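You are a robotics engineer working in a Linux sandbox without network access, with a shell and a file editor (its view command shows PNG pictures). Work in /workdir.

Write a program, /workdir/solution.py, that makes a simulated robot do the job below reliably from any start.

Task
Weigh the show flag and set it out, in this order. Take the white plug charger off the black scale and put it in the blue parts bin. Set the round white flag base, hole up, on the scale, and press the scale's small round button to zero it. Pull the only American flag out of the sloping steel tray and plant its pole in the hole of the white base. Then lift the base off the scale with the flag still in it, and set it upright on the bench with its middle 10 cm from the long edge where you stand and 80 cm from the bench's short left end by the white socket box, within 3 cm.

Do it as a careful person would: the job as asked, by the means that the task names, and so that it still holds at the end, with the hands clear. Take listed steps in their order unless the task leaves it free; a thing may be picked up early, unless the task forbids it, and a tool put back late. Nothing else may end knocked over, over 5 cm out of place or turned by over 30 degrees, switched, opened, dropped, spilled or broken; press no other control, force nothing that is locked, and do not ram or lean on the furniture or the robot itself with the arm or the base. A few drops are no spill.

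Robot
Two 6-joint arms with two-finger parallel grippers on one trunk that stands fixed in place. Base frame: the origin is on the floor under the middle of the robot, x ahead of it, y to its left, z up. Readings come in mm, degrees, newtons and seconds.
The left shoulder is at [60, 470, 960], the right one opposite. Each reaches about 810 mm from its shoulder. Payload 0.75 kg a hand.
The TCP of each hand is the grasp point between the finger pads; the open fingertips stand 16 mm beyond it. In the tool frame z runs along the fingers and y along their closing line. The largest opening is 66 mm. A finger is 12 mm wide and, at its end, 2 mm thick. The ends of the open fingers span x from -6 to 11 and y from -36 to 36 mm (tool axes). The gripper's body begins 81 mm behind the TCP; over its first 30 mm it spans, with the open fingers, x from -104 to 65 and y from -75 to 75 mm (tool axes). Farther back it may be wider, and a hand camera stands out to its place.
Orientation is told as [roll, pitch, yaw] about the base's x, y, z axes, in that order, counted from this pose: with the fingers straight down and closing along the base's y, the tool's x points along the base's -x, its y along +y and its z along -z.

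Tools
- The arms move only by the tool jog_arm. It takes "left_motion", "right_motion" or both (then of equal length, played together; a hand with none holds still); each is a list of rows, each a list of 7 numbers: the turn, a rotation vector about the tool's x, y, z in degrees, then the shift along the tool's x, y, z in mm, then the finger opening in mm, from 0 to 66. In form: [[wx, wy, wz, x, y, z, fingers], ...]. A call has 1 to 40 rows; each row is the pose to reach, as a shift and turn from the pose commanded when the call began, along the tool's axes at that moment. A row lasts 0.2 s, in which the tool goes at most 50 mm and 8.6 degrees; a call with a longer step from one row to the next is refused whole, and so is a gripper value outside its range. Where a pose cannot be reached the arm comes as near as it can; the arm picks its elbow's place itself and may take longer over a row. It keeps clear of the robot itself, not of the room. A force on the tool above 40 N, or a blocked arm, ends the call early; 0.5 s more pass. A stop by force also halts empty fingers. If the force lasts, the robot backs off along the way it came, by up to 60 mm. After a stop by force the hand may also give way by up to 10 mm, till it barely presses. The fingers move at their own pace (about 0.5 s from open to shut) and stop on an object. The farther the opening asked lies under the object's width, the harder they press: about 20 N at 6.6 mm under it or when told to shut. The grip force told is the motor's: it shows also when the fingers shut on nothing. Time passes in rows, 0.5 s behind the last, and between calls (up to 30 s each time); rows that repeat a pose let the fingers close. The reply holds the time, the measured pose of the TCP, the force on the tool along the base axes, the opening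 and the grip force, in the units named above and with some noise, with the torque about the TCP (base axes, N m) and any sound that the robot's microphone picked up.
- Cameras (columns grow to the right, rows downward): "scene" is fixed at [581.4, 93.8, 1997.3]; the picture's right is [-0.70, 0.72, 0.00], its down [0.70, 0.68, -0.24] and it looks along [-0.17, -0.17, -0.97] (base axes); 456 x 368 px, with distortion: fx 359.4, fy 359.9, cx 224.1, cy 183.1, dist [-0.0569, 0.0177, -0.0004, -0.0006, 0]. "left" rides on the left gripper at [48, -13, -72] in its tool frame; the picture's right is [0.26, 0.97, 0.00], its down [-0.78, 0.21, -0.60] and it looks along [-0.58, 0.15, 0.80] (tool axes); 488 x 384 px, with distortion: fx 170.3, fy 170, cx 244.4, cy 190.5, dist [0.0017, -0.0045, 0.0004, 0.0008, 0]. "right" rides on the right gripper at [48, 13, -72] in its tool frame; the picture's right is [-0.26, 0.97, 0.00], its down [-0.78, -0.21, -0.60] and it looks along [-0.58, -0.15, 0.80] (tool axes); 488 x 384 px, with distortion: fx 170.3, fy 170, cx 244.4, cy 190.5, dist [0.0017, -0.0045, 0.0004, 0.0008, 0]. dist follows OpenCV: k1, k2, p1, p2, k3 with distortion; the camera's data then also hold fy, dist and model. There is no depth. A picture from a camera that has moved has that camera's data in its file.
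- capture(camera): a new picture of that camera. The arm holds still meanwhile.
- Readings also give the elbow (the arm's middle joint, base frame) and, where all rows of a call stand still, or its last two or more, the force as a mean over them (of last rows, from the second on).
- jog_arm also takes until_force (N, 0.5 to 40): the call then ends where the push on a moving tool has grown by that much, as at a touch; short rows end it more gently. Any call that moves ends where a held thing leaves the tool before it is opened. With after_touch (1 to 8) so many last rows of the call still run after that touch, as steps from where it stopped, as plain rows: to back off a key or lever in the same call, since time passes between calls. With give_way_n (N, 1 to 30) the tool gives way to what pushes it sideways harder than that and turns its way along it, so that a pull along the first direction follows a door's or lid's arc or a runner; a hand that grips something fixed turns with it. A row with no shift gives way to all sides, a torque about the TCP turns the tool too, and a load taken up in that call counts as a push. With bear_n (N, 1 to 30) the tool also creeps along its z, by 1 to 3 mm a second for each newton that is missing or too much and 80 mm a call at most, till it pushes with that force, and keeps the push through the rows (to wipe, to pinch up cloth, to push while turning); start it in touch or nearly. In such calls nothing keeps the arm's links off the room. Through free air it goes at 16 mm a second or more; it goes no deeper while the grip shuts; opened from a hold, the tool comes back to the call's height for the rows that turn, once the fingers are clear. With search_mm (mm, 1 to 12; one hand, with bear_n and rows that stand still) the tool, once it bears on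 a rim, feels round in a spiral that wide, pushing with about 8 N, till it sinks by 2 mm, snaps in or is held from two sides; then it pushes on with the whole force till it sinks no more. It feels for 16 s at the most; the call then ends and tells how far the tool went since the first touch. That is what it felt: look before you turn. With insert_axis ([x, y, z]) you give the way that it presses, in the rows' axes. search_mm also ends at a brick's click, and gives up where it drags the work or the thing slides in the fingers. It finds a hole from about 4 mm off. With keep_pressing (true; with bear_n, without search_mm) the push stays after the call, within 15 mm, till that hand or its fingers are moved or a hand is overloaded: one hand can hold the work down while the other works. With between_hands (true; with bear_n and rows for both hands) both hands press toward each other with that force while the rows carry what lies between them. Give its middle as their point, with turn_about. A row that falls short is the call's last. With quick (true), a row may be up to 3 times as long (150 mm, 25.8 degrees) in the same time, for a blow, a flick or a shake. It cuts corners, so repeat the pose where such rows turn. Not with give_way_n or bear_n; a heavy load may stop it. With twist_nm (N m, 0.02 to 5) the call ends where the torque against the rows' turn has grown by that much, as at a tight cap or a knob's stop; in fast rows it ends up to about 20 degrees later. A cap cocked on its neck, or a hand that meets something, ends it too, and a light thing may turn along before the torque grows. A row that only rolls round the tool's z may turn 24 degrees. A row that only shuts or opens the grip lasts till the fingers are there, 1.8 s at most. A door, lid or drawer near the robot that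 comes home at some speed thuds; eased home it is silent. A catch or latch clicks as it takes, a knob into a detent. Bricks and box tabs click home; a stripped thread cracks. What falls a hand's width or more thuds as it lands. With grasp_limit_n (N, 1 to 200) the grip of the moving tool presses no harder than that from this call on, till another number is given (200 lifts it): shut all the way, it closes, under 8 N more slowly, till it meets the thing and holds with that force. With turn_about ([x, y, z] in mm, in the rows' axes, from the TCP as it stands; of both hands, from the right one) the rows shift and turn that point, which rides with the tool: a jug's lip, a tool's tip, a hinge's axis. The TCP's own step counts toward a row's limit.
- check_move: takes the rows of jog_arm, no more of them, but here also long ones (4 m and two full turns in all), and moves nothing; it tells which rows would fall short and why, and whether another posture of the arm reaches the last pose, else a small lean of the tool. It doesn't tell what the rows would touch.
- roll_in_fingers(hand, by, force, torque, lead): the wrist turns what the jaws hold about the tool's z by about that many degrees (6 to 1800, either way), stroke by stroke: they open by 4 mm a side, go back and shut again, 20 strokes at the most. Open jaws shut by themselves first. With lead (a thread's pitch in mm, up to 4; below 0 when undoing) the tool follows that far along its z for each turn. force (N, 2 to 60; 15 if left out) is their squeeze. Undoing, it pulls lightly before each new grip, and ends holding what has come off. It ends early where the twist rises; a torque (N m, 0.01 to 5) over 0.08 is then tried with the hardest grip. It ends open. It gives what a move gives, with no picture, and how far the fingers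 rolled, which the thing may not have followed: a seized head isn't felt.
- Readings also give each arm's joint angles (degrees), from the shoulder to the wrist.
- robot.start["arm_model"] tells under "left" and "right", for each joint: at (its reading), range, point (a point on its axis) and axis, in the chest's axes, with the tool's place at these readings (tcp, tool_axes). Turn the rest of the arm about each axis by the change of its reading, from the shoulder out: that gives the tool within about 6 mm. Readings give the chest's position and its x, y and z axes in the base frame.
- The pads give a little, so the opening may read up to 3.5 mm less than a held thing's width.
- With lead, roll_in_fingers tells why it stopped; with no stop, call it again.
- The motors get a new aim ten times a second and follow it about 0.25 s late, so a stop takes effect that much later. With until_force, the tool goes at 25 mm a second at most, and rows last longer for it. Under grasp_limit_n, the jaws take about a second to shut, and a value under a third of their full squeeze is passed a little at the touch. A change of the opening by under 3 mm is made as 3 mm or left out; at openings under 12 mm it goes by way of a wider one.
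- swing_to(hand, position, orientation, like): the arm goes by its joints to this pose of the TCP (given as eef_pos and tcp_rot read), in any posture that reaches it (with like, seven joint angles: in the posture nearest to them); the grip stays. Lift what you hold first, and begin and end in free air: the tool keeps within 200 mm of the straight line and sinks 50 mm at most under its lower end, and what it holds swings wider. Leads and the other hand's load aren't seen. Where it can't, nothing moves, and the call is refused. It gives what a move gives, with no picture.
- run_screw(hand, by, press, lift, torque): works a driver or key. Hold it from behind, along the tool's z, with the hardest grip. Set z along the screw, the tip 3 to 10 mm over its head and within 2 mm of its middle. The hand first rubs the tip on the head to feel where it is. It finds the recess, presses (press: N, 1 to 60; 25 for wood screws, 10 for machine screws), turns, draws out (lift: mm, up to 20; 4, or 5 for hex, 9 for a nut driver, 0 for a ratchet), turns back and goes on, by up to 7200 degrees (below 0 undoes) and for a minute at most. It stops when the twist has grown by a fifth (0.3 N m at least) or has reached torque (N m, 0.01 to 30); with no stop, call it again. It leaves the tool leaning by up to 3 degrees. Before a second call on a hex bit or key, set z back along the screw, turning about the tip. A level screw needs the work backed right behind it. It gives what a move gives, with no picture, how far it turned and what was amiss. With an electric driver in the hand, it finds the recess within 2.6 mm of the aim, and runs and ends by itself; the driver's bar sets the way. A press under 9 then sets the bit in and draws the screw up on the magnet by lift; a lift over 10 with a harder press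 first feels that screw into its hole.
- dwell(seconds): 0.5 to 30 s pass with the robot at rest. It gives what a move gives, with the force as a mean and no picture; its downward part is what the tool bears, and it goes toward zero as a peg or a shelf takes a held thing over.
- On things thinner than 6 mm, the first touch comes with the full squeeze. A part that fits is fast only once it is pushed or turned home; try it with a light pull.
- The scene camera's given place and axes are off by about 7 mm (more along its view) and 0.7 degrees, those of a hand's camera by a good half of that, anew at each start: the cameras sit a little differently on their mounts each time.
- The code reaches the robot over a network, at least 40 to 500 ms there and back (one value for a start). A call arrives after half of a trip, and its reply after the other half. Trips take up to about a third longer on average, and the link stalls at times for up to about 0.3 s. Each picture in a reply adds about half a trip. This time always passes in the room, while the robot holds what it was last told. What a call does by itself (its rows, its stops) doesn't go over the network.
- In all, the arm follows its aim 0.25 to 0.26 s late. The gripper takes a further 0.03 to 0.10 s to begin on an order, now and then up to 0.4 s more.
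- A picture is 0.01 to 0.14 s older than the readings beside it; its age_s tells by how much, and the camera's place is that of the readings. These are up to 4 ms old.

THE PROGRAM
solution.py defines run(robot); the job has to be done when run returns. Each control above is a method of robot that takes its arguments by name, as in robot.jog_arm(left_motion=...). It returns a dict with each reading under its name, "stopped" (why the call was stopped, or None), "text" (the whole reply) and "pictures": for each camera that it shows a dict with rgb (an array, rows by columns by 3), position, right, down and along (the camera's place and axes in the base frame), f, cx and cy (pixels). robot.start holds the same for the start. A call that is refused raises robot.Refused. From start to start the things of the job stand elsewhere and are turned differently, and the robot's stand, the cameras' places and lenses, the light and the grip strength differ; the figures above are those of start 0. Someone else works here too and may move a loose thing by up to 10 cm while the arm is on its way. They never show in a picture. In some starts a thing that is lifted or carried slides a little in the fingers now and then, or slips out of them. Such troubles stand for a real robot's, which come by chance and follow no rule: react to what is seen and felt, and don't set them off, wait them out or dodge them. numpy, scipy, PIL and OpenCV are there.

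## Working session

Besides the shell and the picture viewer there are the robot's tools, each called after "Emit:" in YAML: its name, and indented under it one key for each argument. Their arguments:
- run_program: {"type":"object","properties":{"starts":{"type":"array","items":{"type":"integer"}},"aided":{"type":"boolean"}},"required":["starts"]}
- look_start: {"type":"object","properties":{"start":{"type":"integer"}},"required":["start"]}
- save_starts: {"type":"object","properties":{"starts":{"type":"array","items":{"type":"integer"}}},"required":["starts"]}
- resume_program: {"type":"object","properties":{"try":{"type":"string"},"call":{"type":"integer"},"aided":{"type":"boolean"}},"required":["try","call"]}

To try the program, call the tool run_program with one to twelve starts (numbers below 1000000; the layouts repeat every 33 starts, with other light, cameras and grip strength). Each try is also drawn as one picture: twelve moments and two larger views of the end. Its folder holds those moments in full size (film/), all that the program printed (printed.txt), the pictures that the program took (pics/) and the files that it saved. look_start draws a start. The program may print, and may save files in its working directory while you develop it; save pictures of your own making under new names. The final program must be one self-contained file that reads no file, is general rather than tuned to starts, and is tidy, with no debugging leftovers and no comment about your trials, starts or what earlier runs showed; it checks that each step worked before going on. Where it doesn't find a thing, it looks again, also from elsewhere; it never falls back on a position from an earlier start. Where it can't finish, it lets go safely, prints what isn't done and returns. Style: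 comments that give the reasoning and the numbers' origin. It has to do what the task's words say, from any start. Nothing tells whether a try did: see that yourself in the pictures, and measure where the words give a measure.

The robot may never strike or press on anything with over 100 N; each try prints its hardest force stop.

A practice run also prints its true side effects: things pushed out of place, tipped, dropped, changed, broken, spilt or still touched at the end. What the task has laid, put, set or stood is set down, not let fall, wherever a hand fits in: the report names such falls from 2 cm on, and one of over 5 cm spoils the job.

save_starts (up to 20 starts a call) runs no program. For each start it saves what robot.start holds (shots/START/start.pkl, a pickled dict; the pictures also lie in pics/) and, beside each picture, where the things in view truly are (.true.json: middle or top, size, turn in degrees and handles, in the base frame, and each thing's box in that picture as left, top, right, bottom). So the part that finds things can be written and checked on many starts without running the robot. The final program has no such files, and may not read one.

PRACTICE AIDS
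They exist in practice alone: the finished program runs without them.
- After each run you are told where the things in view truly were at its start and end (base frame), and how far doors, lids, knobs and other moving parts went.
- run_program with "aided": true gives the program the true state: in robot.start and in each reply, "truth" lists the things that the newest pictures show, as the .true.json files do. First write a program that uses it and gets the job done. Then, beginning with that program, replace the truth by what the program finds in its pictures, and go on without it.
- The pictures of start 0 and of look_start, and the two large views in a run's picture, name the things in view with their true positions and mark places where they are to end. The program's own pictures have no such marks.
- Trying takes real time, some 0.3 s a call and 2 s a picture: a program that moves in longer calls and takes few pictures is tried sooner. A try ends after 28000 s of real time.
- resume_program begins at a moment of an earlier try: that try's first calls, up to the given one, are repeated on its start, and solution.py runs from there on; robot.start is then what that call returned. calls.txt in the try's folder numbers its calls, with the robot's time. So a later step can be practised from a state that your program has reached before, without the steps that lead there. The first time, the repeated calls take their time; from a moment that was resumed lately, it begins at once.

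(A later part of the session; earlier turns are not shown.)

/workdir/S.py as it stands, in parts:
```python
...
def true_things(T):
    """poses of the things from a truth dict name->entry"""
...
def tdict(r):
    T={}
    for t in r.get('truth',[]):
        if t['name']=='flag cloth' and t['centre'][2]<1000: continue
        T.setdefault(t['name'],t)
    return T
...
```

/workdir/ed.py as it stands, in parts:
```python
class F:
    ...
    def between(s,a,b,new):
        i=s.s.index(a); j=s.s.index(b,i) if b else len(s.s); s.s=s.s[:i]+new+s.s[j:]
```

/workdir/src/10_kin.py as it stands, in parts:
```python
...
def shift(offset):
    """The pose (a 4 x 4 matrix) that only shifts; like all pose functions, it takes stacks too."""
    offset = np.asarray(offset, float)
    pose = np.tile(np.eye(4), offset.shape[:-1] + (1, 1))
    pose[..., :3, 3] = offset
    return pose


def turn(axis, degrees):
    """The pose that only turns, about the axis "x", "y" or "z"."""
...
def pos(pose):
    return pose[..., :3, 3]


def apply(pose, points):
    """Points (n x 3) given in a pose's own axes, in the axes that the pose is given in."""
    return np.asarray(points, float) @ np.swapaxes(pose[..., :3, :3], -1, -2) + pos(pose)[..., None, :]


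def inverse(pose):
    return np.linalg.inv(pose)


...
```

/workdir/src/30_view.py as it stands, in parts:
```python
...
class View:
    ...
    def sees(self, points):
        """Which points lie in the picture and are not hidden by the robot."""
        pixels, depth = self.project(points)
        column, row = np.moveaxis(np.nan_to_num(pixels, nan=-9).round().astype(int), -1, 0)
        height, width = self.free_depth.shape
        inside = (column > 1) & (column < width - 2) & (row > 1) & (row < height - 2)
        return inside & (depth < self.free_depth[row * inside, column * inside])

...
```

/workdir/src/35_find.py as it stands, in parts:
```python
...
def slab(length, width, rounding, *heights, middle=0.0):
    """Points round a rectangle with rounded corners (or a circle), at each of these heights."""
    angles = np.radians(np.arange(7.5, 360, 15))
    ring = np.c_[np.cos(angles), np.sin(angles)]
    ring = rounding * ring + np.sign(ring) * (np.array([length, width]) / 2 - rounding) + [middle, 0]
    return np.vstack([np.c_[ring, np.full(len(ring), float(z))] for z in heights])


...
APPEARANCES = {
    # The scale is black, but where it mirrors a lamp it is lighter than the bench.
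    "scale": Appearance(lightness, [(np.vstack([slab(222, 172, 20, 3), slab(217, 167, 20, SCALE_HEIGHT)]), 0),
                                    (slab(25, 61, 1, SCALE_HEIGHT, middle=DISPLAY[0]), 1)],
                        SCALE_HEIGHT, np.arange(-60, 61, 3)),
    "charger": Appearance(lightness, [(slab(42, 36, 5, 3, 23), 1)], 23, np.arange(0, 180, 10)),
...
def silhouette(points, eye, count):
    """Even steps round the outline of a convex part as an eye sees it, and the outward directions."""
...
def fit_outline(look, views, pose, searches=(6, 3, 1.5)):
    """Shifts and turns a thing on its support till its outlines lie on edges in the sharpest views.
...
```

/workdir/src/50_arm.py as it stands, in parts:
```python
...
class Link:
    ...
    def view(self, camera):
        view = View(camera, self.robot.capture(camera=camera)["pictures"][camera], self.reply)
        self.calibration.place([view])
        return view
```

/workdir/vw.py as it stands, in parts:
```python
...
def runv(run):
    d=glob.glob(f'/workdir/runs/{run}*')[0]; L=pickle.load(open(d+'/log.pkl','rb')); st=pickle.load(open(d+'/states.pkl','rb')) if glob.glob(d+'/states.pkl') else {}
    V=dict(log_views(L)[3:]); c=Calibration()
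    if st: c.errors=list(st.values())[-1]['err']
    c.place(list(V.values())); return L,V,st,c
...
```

```bash
cd /workdir && cat src/80_move.py src/85_flag.py
```

```text
# ---------------------------------------------------------------------------------------------
# Picking things up and setting them down
# ---------------------------------------------------------------------------------------------

HOVER = 55.0                # how far before a grip the hand stops for a last look
HEADINGS = turn("z", np.arange(0, 360, 5))


@dataclass
class Handling:
    """The ways to pick a thing up."""

    names: tuple            # the thing, and what comes along with it
    grips: np.ndarray       # tool poses in its own axes
    guises: np.ndarray      # poses, in its own axes, that the fingers may take it to have
    penalties: np.ndarray   # what each guise costs
    width: float            # between the fingers
    release: float          # the opening that lets it go
    round: bool             # whether any heading is as good as another


def charger_handling():
    """Across its body, from either end; if need be a little off its middle or askew."""
    azimuth, tilt, roll = combos([0, 180], [0, 12, 24, 35, 45, 55], [0, 180])
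    askew, along = combos([0, -10, 10, -20, 20], [0, -6, 6])
    return Handling(("charger",), backed(raised(aim(azimuth, tilt, roll), 14), 4),
                    shift(np.outer(along, [1, 0, 0])) @ turn("z", askew), (askew / 10) ** 2 + abs(along) / 30,
                    CHARGER_WIDTH, 46, False)


def base_handling(with_flag):
    """By its hub, as the disc is wider than the hand opens. Past a flag the hand has to lean far."""
    tilts = np.array([58, 63] if with_flag else [15, 30, 42, 52, 60])
    return Handling(("base", "pole", "cloth") if with_flag else ("base",), backed(raised(aim(0 * tilts, tilts), 24), 8),
                    HEADINGS, np.zeros(len(HEADINGS)), 22, 56, True)


@dataclass
class Destination:
    """Where a thing may be set down."""

    poses: np.ndarray
    costs: np.ndarray
    lift: float             # from how high it is lowered
    final: bool = True


class Mover(Cell):
    """Plans and carries out transfers, by way of a free spot on the bench where no one arm can do it."""

    def site_strain(self, side, way, poses, lift, taking):
        """The strain, for each pose of a thing and each grip, of taking it up or setting it down."""
        space = self.space(side, way.names[:2] if taking else way.names, WIDE if taking else way.release, True)
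        tools = poses[..., None, :, :] @ way.grips
        strain = space.line_strain(tools, lift * UP)
        if taking or way.round:
            free = np.isfinite(strain)
            strain[free] = np.maximum(strain[free], space.approach_strain(tools[free], HOVER))
        return strain

    def setting_costs(self, side, way, destination):
        return self.site_strain(side, way, destination.poses, destination.lift, False) + destination.costs[:, None]

    def stopovers(self, way, destination):
        """Free spots on the bench, each at the cost of going on from there with the better arm."""
        x, y = combos(np.arange(55, 340, 35), np.arange(-930, -350, 35))
        spots = apply(self.bench, np.c_[x, y, 0 * x])
        room = self.space("left", way.names, planning=True).gaps(np.c_[spots + 30 * UP, 0 * x])[1:].min(0)
        spots = spots[room > 55]
        spots = spots[np.argsort(np.linalg.norm(spots[:, :2] - [450, 0], axis=1))[:24]]     # both arms reach there
        poses = shift(spots)[:, None] @ HEADINGS[::1 if way.round else 3]
        onward = np.min([(self.site_strain(side, way, poses, 30, True)
                          + self.setting_costs(side, way, destination).min(0)).min(-1) for side in SIDES], 0)
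        if way.round:
            onward[:] = onward.min(1, keepdims=True, initial=np.inf)
        useful = np.isfinite(onward)
        return Destination(poses[useful], onward[useful] + 1, 30, final=False)

    def plan_transfer(self, way, destination):
        """The arm, the grip (as a handling with only that one) and the destination for a thing's next move."""
        guises = self.things[way.names[0]] @ way.guises
        taking = np.array([(self.site_strain(side, way, guises, 30, True) + way.penalties[:, None]).min(0)
                           for side in SIDES])
        best = (np.inf,)
        for direct in (True, False):
            place = destination if direct else self.stopovers(way, destination)
            costs = taking + [self.setting_costs(side, way, place).min(0, initial=np.inf) for side in SIDES]
            if costs.min() < best[0]:
                side, grip = cheapest(costs)
                best = costs.min(), SIDES[side], replace(way, grips=way.grips[[grip]]), place
            if best[0] < 6:     # no way with a stopover costs less
                break
        if len(best) == 1:
            raise Setback(f"no arm can move the {way.names[0]} from where it is")
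        return best[1:]

    def take(self, side, way):
        """Grips a thing, in the one way given, and lifts it a little."""
        arm, name = self.arms[side], way.names[0]
        self.park(OTHER[side])
        arm.fingers(WIDE)
        guise = way.guises[np.argmin(self.site_strain(side, way, self.things[name] @ way.guises, 30, True)[:, 0]
                                     + way.penalties)] @ way.grips[0]
        tool = self.things[name] @ guise
        self.travel(side, backed(tool, HOVER))
        tool = self.make_sure(side, name) @ tool
        arm.settle(backed(tool, 25), 2)
        arm.settle(tool, 2)
        arm.fingers(0)
        if not -6 < arm.width - way.width < 8:
            raise Setback(f"the fingers shut to {arm.width:.0f} mm, not on the {name}")
        self.attach(side, way.names)
        arm.glide(raised(arm.pose, 30))

    def set_down(self, side, way, destination, support=None):
        """Carries what a hand holds to the best place of a destination, lowers it and lets go."""
        arm, name = self.arms[side], way.names[0]
        way = replace(way, grips=inverse(self.held[side][name])[None])
        costs = self.setting_costs(side, way, destination)[:, 0]
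        if not np.isfinite(costs).any():
            raise Setback(f"the {side} arm cannot set the {name} down there")
        tools = destination.poses @ way.grips[0]
        costs += np.linalg.norm(turn_of(inverse(arm.pose) @ tools), axis=1) / 200
        tool = tools[np.argmin(costs)]
        (self.carry if way.round else self.travel)(side, raised(tool, destination.lift))
        if support:
            tool = self.make_sure(side, support) @ tool
        arm.settle(raised(tool, 12), 2)
        if abs(arm.width - way.width) > 8:
            raise Setback(f"the {name} is no longer between the fingers")
        arm.glide(raised(tool, -1.5))       # the soft arm then rests it with a newton or two
        arm.fingers(way.release)
        self.detach(side)
        arm.glide(backed(tool, HOVER) if way.round else raised(tool, destination.lift))

    def bring(self, way, destination, support=None):
        """Moves a thing to a destination, from where it stands or from the hand that holds it."""
        name = way.names[0]
        while True:
            side, place = self.holder(name), destination
            if side is None:
                side, chosen, place = self.plan_transfer(way, destination)
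                self.take(side, chosen)
            else:
                chosen = replace(way, grips=inverse(self.held[side][name])[None])
                if not np.isfinite(self.setting_costs(side, chosen, place)).any():
                    place = self.stopovers(way, destination)
            self.set_down(side, way, place, support if place.final else None)
            if place.final:
                return side
            self.park(side)

    def recover(self):
        """After a setback: notes what has left the fingers, and draws empty hands clear."""
        for side, arm in self.arms.items():
            held = self.held[side]
            if held and arm.width < 0.4 * (POLE_WIDTH if len(held) == 2 else 22):
                self.detach(side)
                for name in held:
                    place = pos(self.things[name])
                    floor = BENCH_TOP + SCALE_HEIGHT * self.on_scale(place)
                    self.things[name] = shift([*place[:2], floor]) @ turn("z", bearing(self.things[name][:3, 0]))
            if not self.held[side] and self.bench is not None:
                arm.fingers(max(arm.gap, min(arm.width + 20, WIDE)))
                ways = [backed(arm.pose, HOVER), raised(arm.pose, HOVER), raised(backed(arm.pose, 35), 35)]
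                room = [self.space(side).clearance(joints_for(side, blend(arm.pose, way, [0, .3, .6, 1]))) for way in ways]
                best = int(np.argmax([along[1:].sum() for along in room]))
                if room[best][0] < min(15, room[best][-1]):
                    arm.glide(ways[best])


# ---------------------------------------------------------------------------------------------
# Handling the flag
# ---------------------------------------------------------------------------------------------

FLAG = ("pole", "cloth")
POLE_OPENING = 30.0
# Grips are measured from the pole's foot. The low one just clears the tray. Two hands need 38 mm
# between them, and the lower one 42 for the hub.
LOW_GRIP, HIGH_GRIP, GRIP_SPACING = 55.0, 80.0, 38.0


def pole_grips(height):
    """Tool poses all round a pole. At this lean the hand clears the pole above, and its camera sees the foot."""
    return HEADINGS @ backed(raised(aim(0, 55), height), 5)


class FlagBearer(Mover):
    """Takes the flag by its bare pole, passes it from hand to hand and puts it into the base."""

    @property
    def flag(self):
        side = self.holder("pole")
        return self.arms[side].pose @ self.held[side]["pole"] if side else self.things["pole"]

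    def note_flag(self, flag, side=None):
        """Notes the flag's pose: in that hand, or else standing free."""
        self.held = {hand: {} if "pole" in held else held for hand, held in self.held.items()}
        self.things = {name: pose for name, pose in self.things.items() if name not in FLAG}
        self.things.update(dict.fromkeys(FLAG, flag))
        if side:
            self.attach(side, FLAG)

    def grip_height(self, side):
        return pos(inverse(self.held[side]["pole"]))[2] - 5 * np.cos(np.radians(55))

    def planting_strain(self, side, tools):
        """The strain of planting and drawing back, for tool poses with the pole's foot at the base's underside."""
        space = self.space(side, ("base", *FLAG), POLE_OPENING, True)
        tools = raised(tools, HUB_HEIGHT - HOLE_DEPTH)
        return np.maximum(space.line_strain(tools, 60 * UP), space.approach_strain(tools, HOVER))

    def grip_pole(self, side, tool, sideways, span, search):
        """Closes a hand on the pole, aiming by its own view and by one from the side."""
        arm, grip = self.arms[side], inverse(self.flag) @ tool
        arm.fingers(POLE_OPENING)
        self.travel(side, backed(tool, HOVER))
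        flag, count = fit_pole([sideways, self.view(side)], self.flag, span, search, 3)
        if count < 2:
            raise Setback("the flag's pole is not to be seen")
        arm.settle(backed(flag @ grip, 25), 1.5)
        arm.settle(flag @ grip, 1.5)
        arm.fingers(0)
        if not 0.3 * POLE_WIDTH < arm.width < 2 * POLE_WIDTH:
            raise Setback(f"the fingers shut to {arm.width:.0f} mm, not on the pole")
        return flag

    def pull_flag(self):
        """Draws the flag out along its socket, with the right hand as only that one reaches the tray."""
        arm = self.arms["right"]
        direct = np.isfinite(self.planting_strain("right", self.things["base"] @ pole_grips(LOW_GRIP))).any()
        tools = self.flag @ pole_grips(LOW_GRIP if direct else HIGH_GRIP)
        tool = tools[np.argmin(self.space("right", ("pole",), POLE_OPENING, True).approach_strain(tools, HOVER))]
        self.park("left")
        sideways = self.look_at(["right"], pos(self.flag @ shift(70 * UP)), 70, (45, 60, 75), 20, [pos(backed(tool, 99))])
        socket = self.grip_pole("right", tool, sideways, (SOCKET_DEPTH + 6, CLOTH_START - 15), 15)
        self.note_flag(socket, "right")
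        arm.glide(shift((SOCKET_DEPTH + 35) * socket[:3, 2]) @ arm.pose)
        print('foot', foot_height(self.view("right"), self.flag))

    def hand_over(self, giver):
        """Passes the flag to the other hand, upright above the middle of the bench."""
        taker, height = OTHER[giver], self.grip_height(giver)
        grips = pole_grips(height - GRIP_SPACING if height > HIGH_GRIP - 8 else height + GRIP_SPACING)
        x, y = combos([420, 480, 540], [-100, 0, 100])
        flags = (shift(np.c_[x, y, 0 * x + BENCH_TOP + 100])[:, None] @ HEADINGS[::3]).reshape(-1, 4, 4)
        holds = flags @ inverse(self.held[giver]["pole"])
        giving = self.space(giver, (), POLE_OPENING, True).approach_strain(holds, HOVER)
        space, options = self.space(taker, (), POLE_OPENING, True), []
        for k in np.flatnonzero(giving < 1):
            space.balls = arm_balls(giver, joints_for(giver, holds[k]), POLE_WIDTH, self.load(giver, ("cloth",)))
            options.append((giving[k] + space.approach_strain(flags[k] @ grips[::2], HOVER).min(), k))
        cost, best = min(options, default=(np.inf, 0))
        if not np.isfinite(cost):
            raise Setback("the hands find no place to meet")
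        self.park(taker)
        self.carry(giver, holds[best])
        tools = self.flag @ grips
        tool = tools[np.argmin(self.space(taker, gap=POLE_OPENING).approach_strain(tools, HOVER))]
        self.arms[giver].rest()
        self.note_flag(self.grip_pole(taker, tool, self.view(giver), (4, height - 15), 8), taker)
        self.arms[giver].fingers(POLE_OPENING)
        self.arms[giver].glide(backed(self.arms[giver].pose, HOVER))
        self.park(giver)

    def foot_at(self, side, height):
        """The tool pose that holds the pole upright with its foot at a height above the hole's mouth."""
        upright = swivel(np.degrees(np.cross(self.flag[:3, 2], UP)))
        return (shift(pos(self.things["base"]) + (HUB_HEIGHT + height) * UP) @ upright
                @ shift(-pos(self.flag)) @ self.arms[side].pose)

    def foot_offset(self):
        """How far the pole's foot is beside the hole's mouth, and how far above it."""
        offset = pos(self.flag) - pos(self.things["base"])
        return np.linalg.norm(offset[:2]), offset[2] - HUB_HEIGHT

    def sight_in(self, side):
        """Refits the pole and the hole in the same two views, so that the cameras' errors cancel."""
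        views, base = [self.view(camera) for camera in SIDES], self.things["base"]
        holes = [sight_hole(view, base) for view in views]
        flag, count = fit_pole(views, self.flag, (4, self.grip_height(side) - 15), 8, 3)
        if count < 2 or any(hole is None for hole in holes):
            return False
        # Each view tells only where the hole lies across its line of sight.
        across = np.array([unit(np.cross(UP, pos(base) - view.eye)) for view in views])
        self.things["base"] = shift(np.linalg.solve([*across, UP], [*(across * holes).sum(1), base[2, 3]]))
        heights = [height for view in views if np.isfinite(height := foot_height(view, flag))]
        print('   sight', pos(self.things["base"]) - pos(base), pos(flag) - pos(self.flag), np.array(heights), self.flag[:2, 2] * 57.3)
        self.note_flag(flag @ shift(max(heights, default=0) * UP), side)
        return True

    def try_hole(self, side):
        """Aims the foot and lowers it a little; tells whether it went in rather than stood on the rim."""
        arm = self.arms[side]
        for height in (8, 4, 3, 6, 3):
            arm.glide(self.foot_at(side, height), learn=True)
            print('   aim', height, np.array(self.foot_offset()))
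            if height == 3 and self.foot_offset()[0] < 0.7:
                break
        arm.glide(self.foot_at(side, -7))
        print('   down', np.array(self.foot_offset()))
        return self.foot_offset()[1] < -3.5

    def insert_pole(self, side):
        """Plants the held flag while the other hand watches from the side.

        The hole leaves about 1 mm of play and each move scatters by as much, so it takes a few tries.
        """
        arm = self.arms[side]
        tools = self.things["base"] @ HEADINGS @ inverse(self.held[side]["pole"])
        costs = self.planting_strain(side, tools) + np.linalg.norm(turn_of(inverse(arm.pose) @ tools), axis=1) / 300
        self.park(OTHER[side])
        self.carry(side, raised(tools[np.argmin(costs)], HUB_HEIGHT + 35))
        arm.glide(self.foot_at(side, 18))
        arm.rest()
        eye = self.view(side).eye
        stands = self.viewpoints(OTHER[side], pos(self.things["base"]) + 45 * UP, 70, (40, 52, 64), 20, [eye, eye])
        for stand, _ in itertools.islice(stands, 0, 40, 8):
            self.travel(OTHER[side], stand, 25)
            for _ in range(4):
                arm.glide(self.foot_at(side, 15))
                if not self.sight_in(side):
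                    break
                if self.try_hole(side):
                    arm.glide(self.foot_at(side, -HOLE_DEPTH - 1))
                    print('   deep', np.array(self.foot_offset()))
                    if self.foot_offset()[1] < 7 - HOLE_DEPTH:
                        return
            arm.glide(self.foot_at(side, 18))
            arm.rest()
            self.park(OTHER[side])
            self.look_for("base")
            if self.foot_offset()[0] > 10:
                raise Setback("the base has been moved")
        raise Setback("the pole does not go into the hole")

    def flag_stands(self, views):
        """Whether the views show the pole standing in the base; notes its pose if so."""
        upright = raised(shift(pos(self.things["base"])), HUB_HEIGHT - HOLE_DEPTH) @ turn("z", bearing(self.flag[:3, 0]))
        flag, count = fit_pole(views, upright, (HOLE_DEPTH + 4, 100), 6, 3)
        print('   stands', count, pos(flag) - pos(upright), flag[:2, 2] * 57.3)
        self.note_flag(upright)
        return count == len(views)
```

```bash
cd /workdir && cat src/90_job.py; for f in log state t4 t6; do echo "## $f"; cat dev/$f.py; done; cat ed.py vw.py; ls
```

```text
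# ---------------------------------------------------------------------------------------------
# The job
# ---------------------------------------------------------------------------------------------

class Job(FlagBearer):
    """The steps of the task. Each can be begun again after a setback, and ends with a check."""

    def __init__(self, robot):
        super().__init__(robot)
        self.views = []
        self.rng = np.random.default_rng(0)

    def survey(self):
        """Finds the bench and the things on it, and calibrates the arms on the way."""
        if self.bench is None:
            self.bench = find_bench([self.view("scene")], 25)
        if self.bench is None:
            self.bench = find_bench([self.view(camera) for camera in ("scene", *SIDES)], 40)
        if self.bench is None:
            raise Setback("the bench is not to be seen")
        self.things = {}
        for side in ("right", "left"):
            self.park(OTHER[side])
            for pose in self.survey_poses(side, 10, self.rng):
                self.travel(side, pose, 50)
                self.views.append(self.view(side))
        # The goal is measured from the bench's left end, which shows well only from high above.
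        corner = [self.look_at(["left"], pos(self.bench @ shift([x, 0, 0])), 330, (0, 10, 20, 30), 400) for x in (60, 330)]
        self.park("left")
        self.views.append(self.view("scene"))
        if self.link.calibration.solve(self.views, self.bench) > 1.5:
            raise Setback("the pictures do not agree with each other")
        self.link.calibration.place(corner)
        bench = trim_bench(self.views + corner, self.bench)
        if bench is None:
            raise Setback("the bench's edges are not to be seen")
        self.bench = bench
        middle = pos(self.bench @ shift([220, -640, 0]))
        for name in APPEARANCES:
            if not self.search(name, self.views[-21:], middle, [220, 360]):
                self.things = {}
                raise Setback(f"the {name} is not to be seen")
        self.note_flag(self.bench @ TRAY @ shift(-SOCKET_DEPTH * UP) @ turn("z", -151))

    def bin_places(self):
        x, yaw, tip = combos([-22, -10, 0, 10, 22], np.arange(0, 360, 15), [-20, 0, 20])
        poses = self.things["bin"] @ shift(np.c_[x, 0 * x, 20 + 0.4 * abs(tip)]) @ turn("z", yaw) @ turn("y", tip)
        return Destination(poses, abs(tip) / 20, 65)

    def charger_to_bin(self):
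        side = self.bring(charger_handling(), self.bin_places(), "bin")
        self.look_at([side], pos(self.things["bin"]), 130, (0, 15))
        del self.things["charger"]

    def pan_places(self):
        x, y = combos([-22, 0], [-22, 0, 22])
        spots = self.things["scale"] @ shift(PAN + np.c_[x, y, 0 * x])
        planting = [self.planting_strain(side, spots[:, None] @ pole_grips(LOW_GRIP)).min(1) + extra
                    for side, extra in (("right", 0), ("left", 4))]     # the left hand needs a handover
        costs = np.minimum(np.min(planting, 0), 20) + np.hypot(x, y) / 60
        return Destination((spots[:, None] @ HEADINGS).reshape(-1, 4, 4), np.repeat(costs, len(HEADINGS)), 30)

    def base_to_scale(self):
        side = self.bring(base_handling(False), self.pan_places(), "scale")
        if not self.refit("base", [self.view(side)]):
            self.look_for("base")


    def read_display(self, side):
        """The width of the writing on the scale's display, from other directions where glare hides it."""
        views = [self.view(side)]
        for _ in range(5):
            self.refit("scale", views[-1:])
            if np.isfinite(width := ink_width(views[-1], self.things["scale"])):
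                return width
            views.append(self.look_at([side], pos(self.things["scale"] @ shift(DISPLAY)), 80, size=30, unlike=[v.eye for v in views]))
        raise Setback("the scale's display cannot be read")

    def zero_scale(self):
        """Presses the button with shut fingers, as upright as the reach allows, and harder till it works."""
        azimuth, tilt, roll = combos(np.arange(0, 360, 15), [0, 15, 30, 45], [0, 90, 180, 270])
        tips = np.c_[1.5 + 5 * np.cos(np.radians(roll)) * (tilt > 0), 0 * tilt, 16 + 0 * tilt]      # the lowest corner
        tools = self.things["scale"] @ shift(BUTTON + 4 * UP) @ aim(azimuth, tilt, roll) @ shift(-tips)
        costs = np.array([self.space(side, gap=0, planning=True).line_strain(tools, 45 * UP) + tilt / 15 for side in SIDES])
        if not np.isfinite(costs).any():
            raise Setback("no hand can reach the scale's button")
        side, best = cheapest(costs)
        side, tool = SIDES[side], tools[best]
        arm = self.arms[side]
        self.park(OTHER[side])
        arm.fingers(0)
        for force in (8, 16, 28):
            self.travel(side, raised(tool, 45))
            tool = self.make_sure(side, "scale") @ tool
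            arm.settle(tool, 1.5)
            low = arm.press(force, 60)
            print('pressed', force, pos(low) - pos(tool), self.link.robot.log[-2][2][side + '_ft_force'])
            self.link.call("dwell", seconds=2)      # the display is slow
            width = self.read_display(side)
            print('width', width)
            if width < 35:
                return
        raise Setback("the scale does not go to zero")

    def plant_flag(self):
        if not self.holder("pole"):
            self.pull_flag()
        side = self.holder("pole")
        if not np.isfinite(self.planting_strain(side, self.things["base"] @ HEADINGS @ inverse(self.held[side]["pole"]))).any():
            self.hand_over(side)
            side = OTHER[side]
        self.insert_pole(side)
        arm = self.arms[side]
        arm.fingers(POLE_OPENING)
        self.detach(side)
        arm.glide(backed(arm.pose, HOVER))
        self.link.call("dwell", seconds=4)      # the scale weighs the flag with no hand on it
        views = [self.view(camera) for camera in SIDES]
        if not (self.refit("base", views) and self.flag_stands(views)):
            raise Setback("the flag does not stand in the base")
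        self.things["base"] = raised(self.flag, HOLE_DEPTH - HUB_HEIGHT)

    def goal_places(self):
        """The goal and spots round it, for when something is in the way; with any heading that leaves the cloth free."""
        x, y = combos([-12, 0, 12], [-12, 0, 12])
        poses = (self.bench @ shift(GOAL + np.c_[x, y, 0 * x]))[:, None] @ HEADINGS
        balls = moved_balls(poses, np.vstack([THING_BALLS["base"] + [0, 0, 30, 0], THING_BALLS["cloth"]]))
        room = self.space("left", ("base", *FLAG), planning=True).gaps(balls.reshape(-1, 4))[1:].min(0)
        costs = 3 * np.exp(-room.reshape(balls.shape[:-1]).min(-1) / 20) + np.hypot(x, y)[:, None] / 6
        return Destination(poses.reshape(-1, 4, 4), costs.ravel(), 30)

    def set_out(self):
        side = self.bring(base_handling(True), self.goal_places())
        views = [self.view(side)]
        if not self.refit("base", views):
            self.look_for("base")
        print('goal miss', pos(self.things["base"]) - pos(self.bench @ shift(GOAL)))
        if not self.flag_stands(views):
            raise Setback("the flag does not stand in the base")
        for side in SIDES:
            self.park(side)


def persist(job, step, tries=5):
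    """Does a step, beginning it again after each setback."""
    for left in range(tries - 1, -1, -1):
        try:
            return step()
        except Setback as setback:
            if not left:
                raise
            print(f"Trying again: {setback}.")
            job.recover()
## log
import pickle as _pk, traceback as _tb, time as _tm
class _Logger:
    def __init__(s, robot):
        s._r = robot; s.start = robot.start; s.Refused = robot.Refused; s.log = [('start', None, robot.start)]; s.marks=[]
    def __getattr__(s, name):
        def f(**k):
            if _JOBS: _STATES[len(s.log)-1] = _state(_JOBS[0])
            r = getattr(s._r, name)(**k); s.log.append((name, k, r))
            if r.get('stopped'): print('   [%d] STOP' % (len(s.log)-1), r['stopped'][:110])
            for line in r.get('text', '').split('\n'):
                if line.split(':')[0].replace('left', '').replace('right', '') not in ('t', '_eef_pos', '_tcp_rot', '_ft_force', '_wrist_torque', '_finger_gap', '_gripper_force', '_joint angles', '_elbow', 'chest position', 'chest axes', " joints allow a turn about the tool's z of", '') and name != 'capture':
                    if not (line.startswith(('stops so far', 'stopped in')) or 'mean' in line[:30]): print('   [%d] %s' % (len(s.log)-1, line[:200]))
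            return r
        return f
_run = run
_JOBS = []
_init = Job.__init__
def _init2(self, robot): _init(self, robot); _JOBS.append(self)
Job.__init__ = _init2
def run(robot):
    np.set_printoptions(precision=2, suppress=True, linewidth=200)
    p = _Logger(robot); t0=_tm.process_time()
    try: _run(p)
    except Exception: print(_tb.format_exc()[-700:])
    finally:
        print('calls', len(p.log)-1, 'pics', sum(n=='capture' for n,_,_ in p.log), 'cpu %.0f' % (_tm.process_time()-t0))
        _pk.dump(p.log, open('log.pkl', 'wb')); _pk.dump(_STATES, open('states.pkl', 'wb'))
## state
def _state(job):
    return dict(err=job.link.calibration.errors.copy(), bench=job.bench, things=dict(job.things), held={s: dict(h) for s, h in job.held.items()},
                arms={s: (a.gap, a.command, a.command_known, a.lag_trim.copy()) for s, a in job.arms.items()},
                extra={k: v for k, v in vars(job).items() if isinstance(v, (int, float, bool, str, set, tuple))})
def _restore(job, run, key):
    import pickle
    st = pickle.load(open(f'/workdir/runs/{run}/states.pkl', 'rb'))[key]
    job.link.calibration.errors = st['err']; job.bench = st['bench']; job.things = st['things']; job.held = st['held']; vars(job).update(st['extra'])
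    for s, a in job.arms.items(): a.gap, a.command, a.command_known, a.lag_trim = st['arms'][s]
_STATES = {}
def _mark(job, name):
    import pickle
    n = len(job.link.robot.log) - 1
    _STATES[name] = _STATES[n] = _state(job)
    print('== [%d] %s' % (n, name))
## t4
def run(robot):
    job = Job(robot)
    for step in (job.survey, job.charger_to_bin, job.base_to_scale, job.zero_scale, job.plant_flag, job.set_out):
        persist(job, step); _mark(job, step.__name__)
## t6
def _truth(job, name='small american flag'):
    return [t['centre'] for t in job.link.reply.get('truth', []) if t['name'] == name]
def run(robot):
    job = Job(robot); _restore(job, '019_start0', 'zero_scale'); self = job
    for a in job.arms.values(): a.command_known = False; a.lag_trim *= 0
    arm = self.arms['right']; arm.gap = 0
    axis = self.flag[:3, 2]; arm.sync(); P0 = arm.pose
    self.view('right')
    def show(t): 
        d = pos(arm.pose) - pos(P0); print(t, 'along %.1f' % (d @ axis), 'side', d - (d @ axis) * axis, self.link.reply['right_ft_force'], arm.width, _truth(job))
    show('start')
    arm.glide(shift(4 * axis) @ P0); show('glide')
    for k in range(12):
        arm.send([shift(4 * axis) @ arm.command]); show(8 + 4 * k)
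class F:
    def __init__(s,p): s.p='/workdir/src/'+p; s.s=open(s.p).read()
    def __enter__(s): return s
    def __exit__(s,t,*a):
        if t is None: open(s.p,'w').write(s.s)
    def __call__(s,a,b):
        assert s.s.count(a)==1,(s.s.count(a),a)
        s.s=s.s.replace(a,b)
    def between(s,a,b,new):
        i=s.s.index(a); j=s.s.index(b,i) if b else len(s.s); s.s=s.s[:i]+new+s.s[j:]
from S import *
import sys,glob
def runv(run):
    d=glob.glob(f'/workdir/runs/{run}*')[0]; L=pickle.load(open(d+'/log.pkl','rb')); st=pickle.load(open(d+'/states.pkl','rb')) if glob.glob(d+'/states.pkl') else {}
    V=dict(log_views(L)[3:]); c=Calibration()
    if st: c.errors=list(st.values())[-1]['err']
    c.place(list(V.values())); return L,V,st,c
if __name__=='__main__':
    L,V,st,c=runv(sys.argv[1]); a,b=int(sys.argv[2]),int(sys.argv[3]); ks=[k for k in V if a<=k<=b]
    sheet([V[k].rgb for k in ks],4,'v/a.png',['%d %s'%(k,V[k].camera) for k in ks])
S.py
allthings.py
ba1.py
ba2.py
ba3.py
ba5.pkl
build.py
cal1.py
cal8.pkl
common.py
dev
ds
ed.py
feas.py
feas2.py
fr.py
mk.py
p5.pkl
p5b.pkl
pics
runs
sheet.py
shots
solution.py
src
start0
tab.py
tb.py
tbin.py
tc.py
tc2.py
tc3.py
tc4.py
tcreep.py
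td.py
tdisp.py
tf.py
tf2.py
tf3.py
tg.py
th.py
th2.py
tp.py
tp2.py
tq.py
ts.py
tshape.py
v
vw.py
```

```bash
cd /workdir; cat S.py; ls runs; cat th2.py; cat ts.py
```

```text
"""dev: load the source parts into one namespace"""
import glob
for _f in sorted(glob.glob('/workdir/src/[0-9]*.py')):
    exec(compile(open(_f).read(),_f,'exec'))
import common as C, pickle, time
from sheet import sheet
np.set_printoptions(precision=2,suppress=True,linewidth=200)
def true_things(T):
    """poses of the things from a truth dict name->entry"""
    o={}
    if 'demo bench' in T:
        b=T['demo bench']['top']; o['bench']=shift([b[0]-375,b[1]+685,790.])
    if 'kitchen scale pan' in T:
        t=T['kitchen scale pan']; o['scale']=shift([*t['top'][:2],790])@turn('z',t['yaw']+90)@shift([-18,0,0])
    if 'plug charger' in T:
        t=T['plug charger']; o['charger']=shift(np.array(t['centre'])-[0,0,12])@turn('z',t['yaw'])@shift([-8.5,0,0])
    if 'flag desk stand' in T:
        t=T['flag desk stand']; o['base']=shift(np.array(t['centre'])-[0,0,16])
    if 'parts bin' in T:
        t=T['parts bin']; o['bin']=shift([*t['centre'][:2],790])@turn('z',t['yaw']+90)
    return o
def layout(s):
    o=true_things(C.truth(s)); o['flag']=o['bench']@TRAY@shift([0,0,-SOCKET_DEPTH])@turn('z',-155); return o
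def log_views(L):
    """(index, View) of all pictures in a log"""
    last=L[0][2]; V=[(0,View(c,p,last)) for c,p in last['pictures'].items()]
    for i,(nm,k,r) in enumerate(L[1:],1):
        if nm=='capture': V.append((i,View(k['camera'],r['pictures'][k['camera']],last)))
        elif 'left_eef_pos' in r: last=r
    return V
def tdict(r):
    T={}
    for t in r.get('truth',[]):
        if t['name']=='flag cloth' and t['centre'][2]<1000: continue
        T.setdefault(t['name'],t)
    return T
def show(views,grid,out,cols=4,k=1):
    ims=[]
    for v in views:
        c=v.look_up(grid); im=np.nan_to_num(np.exp(c)-8).clip(0,255); im=(255*(im/255)**.7).astype(np.uint8)[::-1,::-1]
        ims.append(np.ascontiguousarray(cv2.resize(im,None,fx=k,fy=k,interpolation=cv2.INTER_CUBIC)))
    sheet(ims,cols,out)
002_start1
004_start0
005_start1
006_start1
007_start1
008_start0
008_start2
009_start2
010_start0
010_start11
010_start2
010_start20
010_start23
010_start9
011_start1
012_start1
013_start1
014_start1
015_start1
016_start1
017_start1
018_start1
019_start0
019_start2
019_start3
019_start9
020_start0
from th import *
ims=[];lab=[]
for run,ks in (('019_start9',(227,231,230,238,237,245,244,252,251,269,273,272,282,281)),('019_start3',(174,180,192,204,219,230,181,189,193,205,220,231,252,263,275,287)),('019_start2',None)):
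    L,V,st,c=runv(run); base=st['zero_scale']['things']['base']; base[2,3]=808
    for k in ks or [k for k in V if 232<k<266]:
        b=base
        if run.endswith('9') and k>236: b=shift(np.array(tdict(L[k][2])['flag desk stand']['centre'])*[1,1,0]+[-3,3,808])
        v=V[k]; across=unit(np.cross(UP,pos(b)-v.eye))
        top,doubt,share=sight_hub(v,b,6); h=sight_hole(v,b)
        t2=sight_hub(v,shift([2,-2,1])@b,6)[0]
        print(run,k,v.camera,'dist %.0f'%np.linalg.norm(v.eye-top),'across %.2f up %.2f'%((top-pos(b))@across,top[2]-840),'doubt %.2f'%doubt,share,'hole-hub',None if h is None else round((h-top)@across,2),'again %.2f'%((t2-top)@across))
        bb=shift(top-32*UP); im,px=side_view(v,bb,24,(8,50),.15)
        for part in (slab(71,71,35.5,0,6),np.vstack([slab(26,26,13,7),slab(19,19,9.5,32)]),slab(6,6,3,32)):
            sp,_=silhouette(apply(bb,part),v.eye,24)
            for p in px(sp): cv2.circle(im,p.round().astype(int).tolist(),1,(255,0,0),-1)
        ims.append(im); lab.append(k)
sheet(ims[:36],6,'v/a.png',lab)
from vw import *
def overlay(v,look,pose,search=1.5):
    im=np.ascontiguousarray(v.rgb.copy()); sh=[]
    for part in look.parts:
        E=edge_offsets(v,look.tone,pose,*part,search)
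        for e in E:
            p=v.project(e[None,:3])[0][0]
            ok=np.isfinite(e[6]) and abs(e[6])<1.5*np.hypot(.5,.4*e[7])
            cv2.circle(im,p.round().astype(int).tolist(),2,(0,255,0) if ok else (255,0,0) if np.isfinite(e[6]) else (0,128,255),-1)
    return im
if __name__=='__main__':
    L,V,st,c=runv('019_start0'); look=APPEARANCES['scale']; P=st['survey']['things']['scale']
    ks=[k for k in V if k<=125]; print(len(ks))
    print(fit_outline(look,[V[k] for k in ks[:23]],P)[1],fit_outline(look,[V[k] for k in ks[23:]],P)[1])
    ims=[];lab=[]
    for k in [k for k in V if k<215]:
        v=V[k]
        if k>150 and k<195:
            lr=[r for n,_,r in L[:k] if 'left_eef_pos' in r][-1]
            if 20<lr['left_finger_gap']<28: v.hide_balls(moved_balls(read_pose(lr,'left')@inverse(backed(raised(aim(0,42),24),8)),THING_BALLS['base']),3)
        p,s=fit_outline(look,[v],P)
        if np.isfinite(s): print(k,v.camera[0],'%.2f'%s,(pos(p)-pos(P))[:2],end=' | ')
        if s<.5 and len(ims)<12 and (k>125 or len(ims)<5): ims.append(overlay(v,look,p)); lab.append('%d %.2f'%(k,s))
    sheet(ims,4,'v/a.png',lab)
```

View /workdir/start0/pics/000_scene.png

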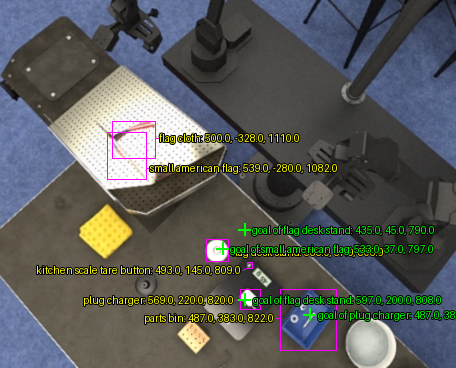

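```bash
cd /workdir && export OMP_NUM_THREADS=1 && python - <<'E'
from ed import F
with F('35_find.py') as r:
    r('''    yaws: np.ndarray    # the ways it may be turned
''','''    yaws: np.ndarray    # the ways it may be turned
    slack: float = 0.5  # how well its edges keep to the outline
''')
    r('''    # The scale is black, but where it mirrors a lamp it is lighter than the bench.
''','''    # The scale is black, but where it mirrors a lamp it is lighter than the bench. Its rim is bevelled.
''')
    r("SCALE_HEIGHT, np.arange(-60, 61, 3)),","SCALE_HEIGHT, np.arange(-60, 61, 3), 1.5),")
    r("spots, outward = silhouette(points, pos(inverse(pose) @ view.pose), 48)","spots, outward = silhouette(points, pos(inverse(pose) @ view.pose), 48 if np.ptp(points) < 100 else 96)")
    r(".mean() > 0.3),",".mean() > 0.1),")
    r("noise = np.hypot(0.5, 0.4 * size)","noise = np.hypot(look.slack, 0.4 * size)")
    r.between("def sight_hole","def foot_height","")
E
cat > ts2.py <<'E'
from vw import *
import sys
rng=np.random.default_rng(0)
for run in ('019_start0','019_start2','019_start3','019_start9'):
    L,V,st,c=runv(run); look=APPEARANCES['scale']; P=st['survey']['things']['scale']
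    print(run); good=[];bad=[]
    for k,v in V.items():
        if 'scale' not in true_things(tdict(L[k][2])): continue
        p,s=fit_outline(look,[v],P)
        if np.isfinite(s):
            good.append(s)
            d=np.linalg.norm((pos(p)-pos(P))[:2])
            if s<.55 or d>3: print(k,v.camera[0],'%.2f'%s,(pos(p)-pos(P))[:2].round(0),end=' | ')
            for j in range(2):
                a=rng.uniform(0,6.3); r=rng.uniform(15,100)
                bad.append(fit_outline(look,[v],shift([r*np.cos(a),r*np.sin(a),0])@P@turn('z',rng.uniform(-10,10)))[1])
        elif v.sees(apply(P,slab(200,150,20,18))).mean()>.1: print(k,'nan',end=' | ')
    print('\ngood',np.percentile(good,[5,25,50,75]),'bad',np.nanpercentile(bad,[50,75,90,97,100]))
E
python ts2.py
```

```text
019_start0
23 r 0.88 [ 7. 11.] | 25 r 0.79 [5. 5.] | 29 r 0.40 [-7. 13.] | 33 l 0.54 [-0.  1.] | 37 l 0.96 [ 7. -2.] | 44 l 0.93 [-2.  4.] | 71 r 0.39 [-14.   9.] | 75 r 0.69 [-1.  3.] | 77 r 0.36 [-12.   0.] | 79 r 0.00 [-6.  1.] | 95 l 0.47 [0. 0.] | 97 l 0.88 [ -0. -10.] | 104 l 0.91 [-3. -5.] | 114 l 0.91 [-7.  1.] | 138 nan | 164 l 0.53 [-0. -3.] | 212 r 0.62 [1. 4.] | 
good [0.4  0.7  0.88 0.95] bad [0.2  0.31 0.43 0.61 0.77]
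019_start2
8 r 1.00 [-2.  5.] | 18 nan | 20 r 0.68 [1. 4.] | 26 r 0.50 [1. 3.] | 31 l 0.90 [ 4. -1.] | 37 l 0.94 [ 2. -4.] | 43 l 0.39 [1. 2.] | 52 l 0.44 [3. 2.] | 255 l 0.89 [ 3. -3.] | 265 l 1.00 [ 3. -3.] | 292 l 0.65 [-3.  2.] | 
good [0.6  0.81 0.94 0.98] bad [0.18 0.31 0.44 0.62 0.87]
019_start3
19 r 0.88 [ 6. -1.] | 23 nan | 29 r 0.67 [-1.  7.] | 34 l 0.79 [-2.  2.] | 49 l 0.94 [1. 4.] | 51 l 1.00 [ 6. -7.] | 76 l 0.50 [-0.  0.] | 82 l 0.83 [ 2. -4.] | 109 l 0.94 [2. 6.] | 174 l 0.90 [-3. -2.] | 180 l 0.94 [-3. -3.] | 189 r 0.96 [-0.  3.] | 192 l 0.94 [-3. -2.] | 204 l 0.94 [-3. -2.] | 219 l 0.80 [-4. -3.] | 230 l 0.96 [-3. -2.] | 247 l 0.84 [-4. -2.] | 251 l 0.98 [-3. -2.] | 262 l 0.94 [-3. -2.] | 274 l 0.86 [-3. -2.] | 286 l 0.92 [-3. -2.] | 298 l 0.60 [-4. -4.] | 
good [0.62 0.81 0.9  0.94] bad [0.24 0.36 0.56 0.72 0.94]
019_start9
1 s 0.54 [ 1. -0.] | 10 r 1.00 [0. 4.] | 42 l 0.48 [ 0. -1.] | 53 l 0.96 [ 4. -4.] | 82 r 0.92 [-1. -4.] | 85 nan | 98 r 0.61 [-1.  4.] | 170 r 0.66 [0. 3.] | 197 r 0.51 [0. 3.] | 209 nan | 300 r 0.89 [ 3. -1.] | 314 l 0.90 [-1. -3.] | 341 r 0.73 [-2.  3.] | 
good [0.61 0.7  0.9  0.98] bad [0.27 0.4  0.52 0.68 0.86]
```

```bash
cd /workdir && export OMP_NUM_THREADS=1 && cat tdisp.py; cat th.py | head -30; sed -i 's/; h=sight_hole(v,b)//; s/,.hole-hub.,None if h is None else round((h-top)@across,2)//' th2.py; python th2.py | cut -c1-140; python - <<'E'
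from vw import *
L,V,st,c=runv('019_start2')
for i,(n,k,r) in enumerate(L):
    if 'click' in r.get('text',''): print(i,[x for x in r.keys()],[l for l in r['text'].split('\n') if 'click' in l]); break
print({k:[i for i in st if isinstance(i,int) and st[i] is st[k]] for k in st if isinstance(k,str)})
for run in ('019_start0','019_start3','019_start9'):
    L,V,st,c=runv(run); print(run,{k:[i for i in st if isinstance(i,int) and st[i] is st[k]] for k in st if isinstance(k,str)})
E
```

```text
from vw import *
import sys
for run in ('019_start2','019_start9','019_start0','019_start3'):
    L,V,st,c=runv(run); P=st['zero_scale']['things']['scale']; click=[i for i,(n,k,r) in enumerate(L) if 'click' in r.get('text','')][0]
    z=[k for k in st if isinstance(k,int)]
    out={0:[],1:[]}
    for k in V:
        v=V[k]; p,s=fit_outline(APPEARANCES['scale'],[v],P)
        if not s>=.5: p=P
        if v.sees(pos(p@shift(DISPLAY))[None])[0] and np.linalg.norm(v.eye-pos(p))<330: out[k>click].append('%d:%.2f'%(k,zero_likeness(v,p)))
    print(run,z,'\n before',' '.join(out[0]),'\n after',' '.join(out[1]))
from vw import *
def side_view(v,base,w=45,z=(-20,60),step=.125):
    """picture resampled on the vertical plane through the base's axis, across the line of sight"""
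    across=unit(np.cross(UP,pos(base)-v.eye))
    u,h=np.meshgrid(np.arange(-w,w,step),np.arange(z[1],z[0],-step))
    P=pos(base)+u[...,None]*across+h[...,None]*UP
    im=cv2.remap(v.rgb,np.nan_to_num(v.project(P)[0],nan=-9).astype(np.float32),None,cv2.INTER_CUBIC)
    def px(points):
        r=points-v.eye; n=np.cross(across,UP); t=((pos(base)-v.eye)@n)/(r@n); Q=v.eye+r*t[:,None]-pos(base)
        return np.c_[(Q@across+w)/step,(z[1]-Q[:,2])/step]
    return im,px
if __name__=='__main__':
    ims=[]
    for run,ks in (('019_start9',(231,282,230)),('019_start3',(180,181,193))):
        L,V,st,c=runv(run); base=st['zero_scale']['things']['base']; base[2,3]=808
        for k in ks:
            b,sh=fit_outline(APPEARANCES['base'],[V[k]],base)
            im,px=side_view(V[k],b,40,(-15,50))
            for part in (slab(71,71,35.5,0,4.5),np.vstack([slab(26,26,13,5),slab(19,19,9.5,32)]),slab(6,6,3,32)):
                sp,_=silhouette(apply(b,part),V[k].eye,40)
                for p in px(sp): cv2.circle(im,p.round().astype(int).tolist(),1,(255,0,0),-1)
            ims.append(im); print(k,sh,pos(b))
    sheet(ims,3,'v/a.png')
019_start9 227 right dist 115 across -0.25 up -1.14 doubt 0.06 [0.62 0.42 1.  ] again -0.06
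019_start9 231 right dist 112 across -0.09 up -1.25 doubt 0.06 [0.57 0.42 1.  ] again 0.06
019_start9 230 left dist 288 across -0.91 up 0.87 doubt 0.10 [0.79 0.65 0.94] again 0.03
019_start9 238 right dist 114 across -0.07 up -0.51 doubt 0.06 [0.64 0.44 1.  ] again -0.07
019_start9 237 left dist 286 across -0.91 up 1.10 doubt 0.09 [0.92 0.77 0.96] again -0.01
019_start9 245 right dist 118 across -0.40 up -1.00 doubt 0.07 [0.68 0.36 1.  ] again -0.02
019_start9 244 left dist 288 across -0.88 up 0.87 doubt 0.09 [0.83 0.69 0.96] again 0.04
019_start9 252 right dist 111 across 0.30 up -0.08 doubt 0.06 [0.64 0.48 1.  ] again 0.02
019_start9 251 left dist 288 across -0.22 up 1.25 doubt 0.11 [0.85 0.62 0.9 ] again -0.00
019_start9 269 right dist 114 across 0.02 up -0.99 doubt 0.07 [0.78 0.42 1.  ] again -0.04
019_start9 273 right dist 112 across 0.01 up -0.67 doubt 0.06 [0.67 0.54 1.  ] again 0.02
019_start9 272 left dist 287 across -1.17 up 1.14 doubt 0.11 [0.83 0.44 0.69] again 0.02
019_start9 282 right dist 104 across 0.78 up -0.21 doubt 0.06 [0.62 0.69 0.9 ] again 0.09
019_start9 281 left dist 289 across -0.60 up 1.16 doubt 0.10 [0.83 0.67 0.92] again 0.06
019_start3 174 left dist 120 across -1.59 up 1.66 doubt 0.06 [0.65 0.46 1.  ] again -0.01
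019_start3 180 left dist 118 across -1.70 up 1.95 doubt 0.06 [0.64 0.52 1.  ] again -0.09
019_start3 192 left dist 120 across -1.42 up 1.71 doubt 0.06 [0.54 0.44 0.88] again -0.02
019_start3 204 left dist 120 across -1.68 up 1.71 doubt 0.06 [0.72 0.48 1.  ] again -0.06
019_start3 219 left dist 118 across -1.42 up 1.76 doubt 0.06 [0.6  0.42 0.9 ] again 0.07
019_start3 230 left dist 121 across -1.97 up 1.73 doubt 0.06 [0.66 0.52 0.85] again -0.13
019_start3 181 right dist 150 across 0.42 up -0.99 doubt 0.07 [0.27 0.71 1.  ] again 0.05
019_start3 189 right dist 200 across 1.52 up -1.04 doubt 0.08 [0.4  0.65 0.96] again 0.01
019_start3 193 right dist 232 across 0.70 up -1.33 doubt 0.08 [0.62 0.58 1.  ] again -0.02
019_start3 205 right dist 198 across 1.10 up -1.16 doubt 0.07 [0.31 0.67 1.  ] again -0.01
019_start3 220 right dist 232 across 1.42 up -1.72 doubt 0.07 [0.46 0.71 1.  ] again 0.00
019_start3 231 right dist 169 across 1.28 up 1.06 doubt 0.08 [0.35 0.42 0.81] again 0.00
019_start3 252 right dist 152 across 0.56 up -1.04 doubt 0.06 [0.44 0.79 1.  ] again 0.02
019_start3 263 right dist 233 across 0.52 up -1.70 doubt 0.08 [0.6  0.69 1.  ] again 0.00
019_start3 275 right dist 200 across 0.92 up -1.27 doubt 0.08 [0.29 0.62 1.  ] again 0.00
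019_start3 287 right dist 232 across 1.32 up -1.42 doubt 0.07 [0.5  0.71 1.  ] again 0.02
019_start2 234 right dist 118 across 2.83 up -0.85 doubt 0.05 [0.71 0.52 1.  ] again 0.05
019_start2 237 left dist 156 across -0.53 up -1.99 doubt 0.08 [0.38 0.58 1.  ] again 0.00
019_start2 238 right dist 119 across 2.87 up -1.21 doubt 0.05 [0.78 0.83 1.  ] again 0.13
019_start2 246 left dist 155 across 0.42 up -2.63 doubt 0.08 [0.38 0.6  1.  ] again 0.06
019_start2 247 right dist 116 across 3.46 up 0.13 doubt 0.05 [0.79 0.5  1.  ] again 0.08
019_start2 255 left dist 155 across 1.58 up -2.94 doubt 0.07 [0.42 0.56 1.  ] again 0.05
019_start2 256 right dist 115 across 4.48 up 2.08 doubt 0.05 [0.75 0.68 1.  ] again -3.30
019_start2 265 left dist 154 across 2.38 up -3.00 doubt 0.08 [0.35 0.6  1.  ] again 0.16
120 ['stopped', 'text', 't', 'left_eef_pos', 'left_tcp_rot', 'left_ft_force', 'left_mean force', 'left_wrist_torque', 'left_finger_gap', 'left_gripper_force', 'left_joint angles', 'left_elbow', 'right_eef_pos', 'right_tcp_rot', 'right_ft_force', 'right_mean force', 'right_wrist_torque', 'right_finger_gap', 'right_gripper_force', 'right_joint angles', 'right_elbow', "left joints allow a turn about the tool's z of", 'chest position', 'chest axes', 'heard', 'truth', 'pictures'] ['heard: click']
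{'survey': [61], 'charger_to_bin': [78], 'base_to_scale': [102], 'zero_scale': [213], 'plant_flag': [266], 'set_out': [296]}
019_start0 {'survey': [125], 'charger_to_bin': [145], 'base_to_scale': [197], 'zero_scale': [209]}
019_start3 {'survey': [64], 'charger_to_bin': [82], 'base_to_scale': [131], 'zero_scale': [139]}
019_start9 {'survey': [61], 'charger_to_bin': [82], 'base_to_scale': [104], 'zero_scale': [206]}
```

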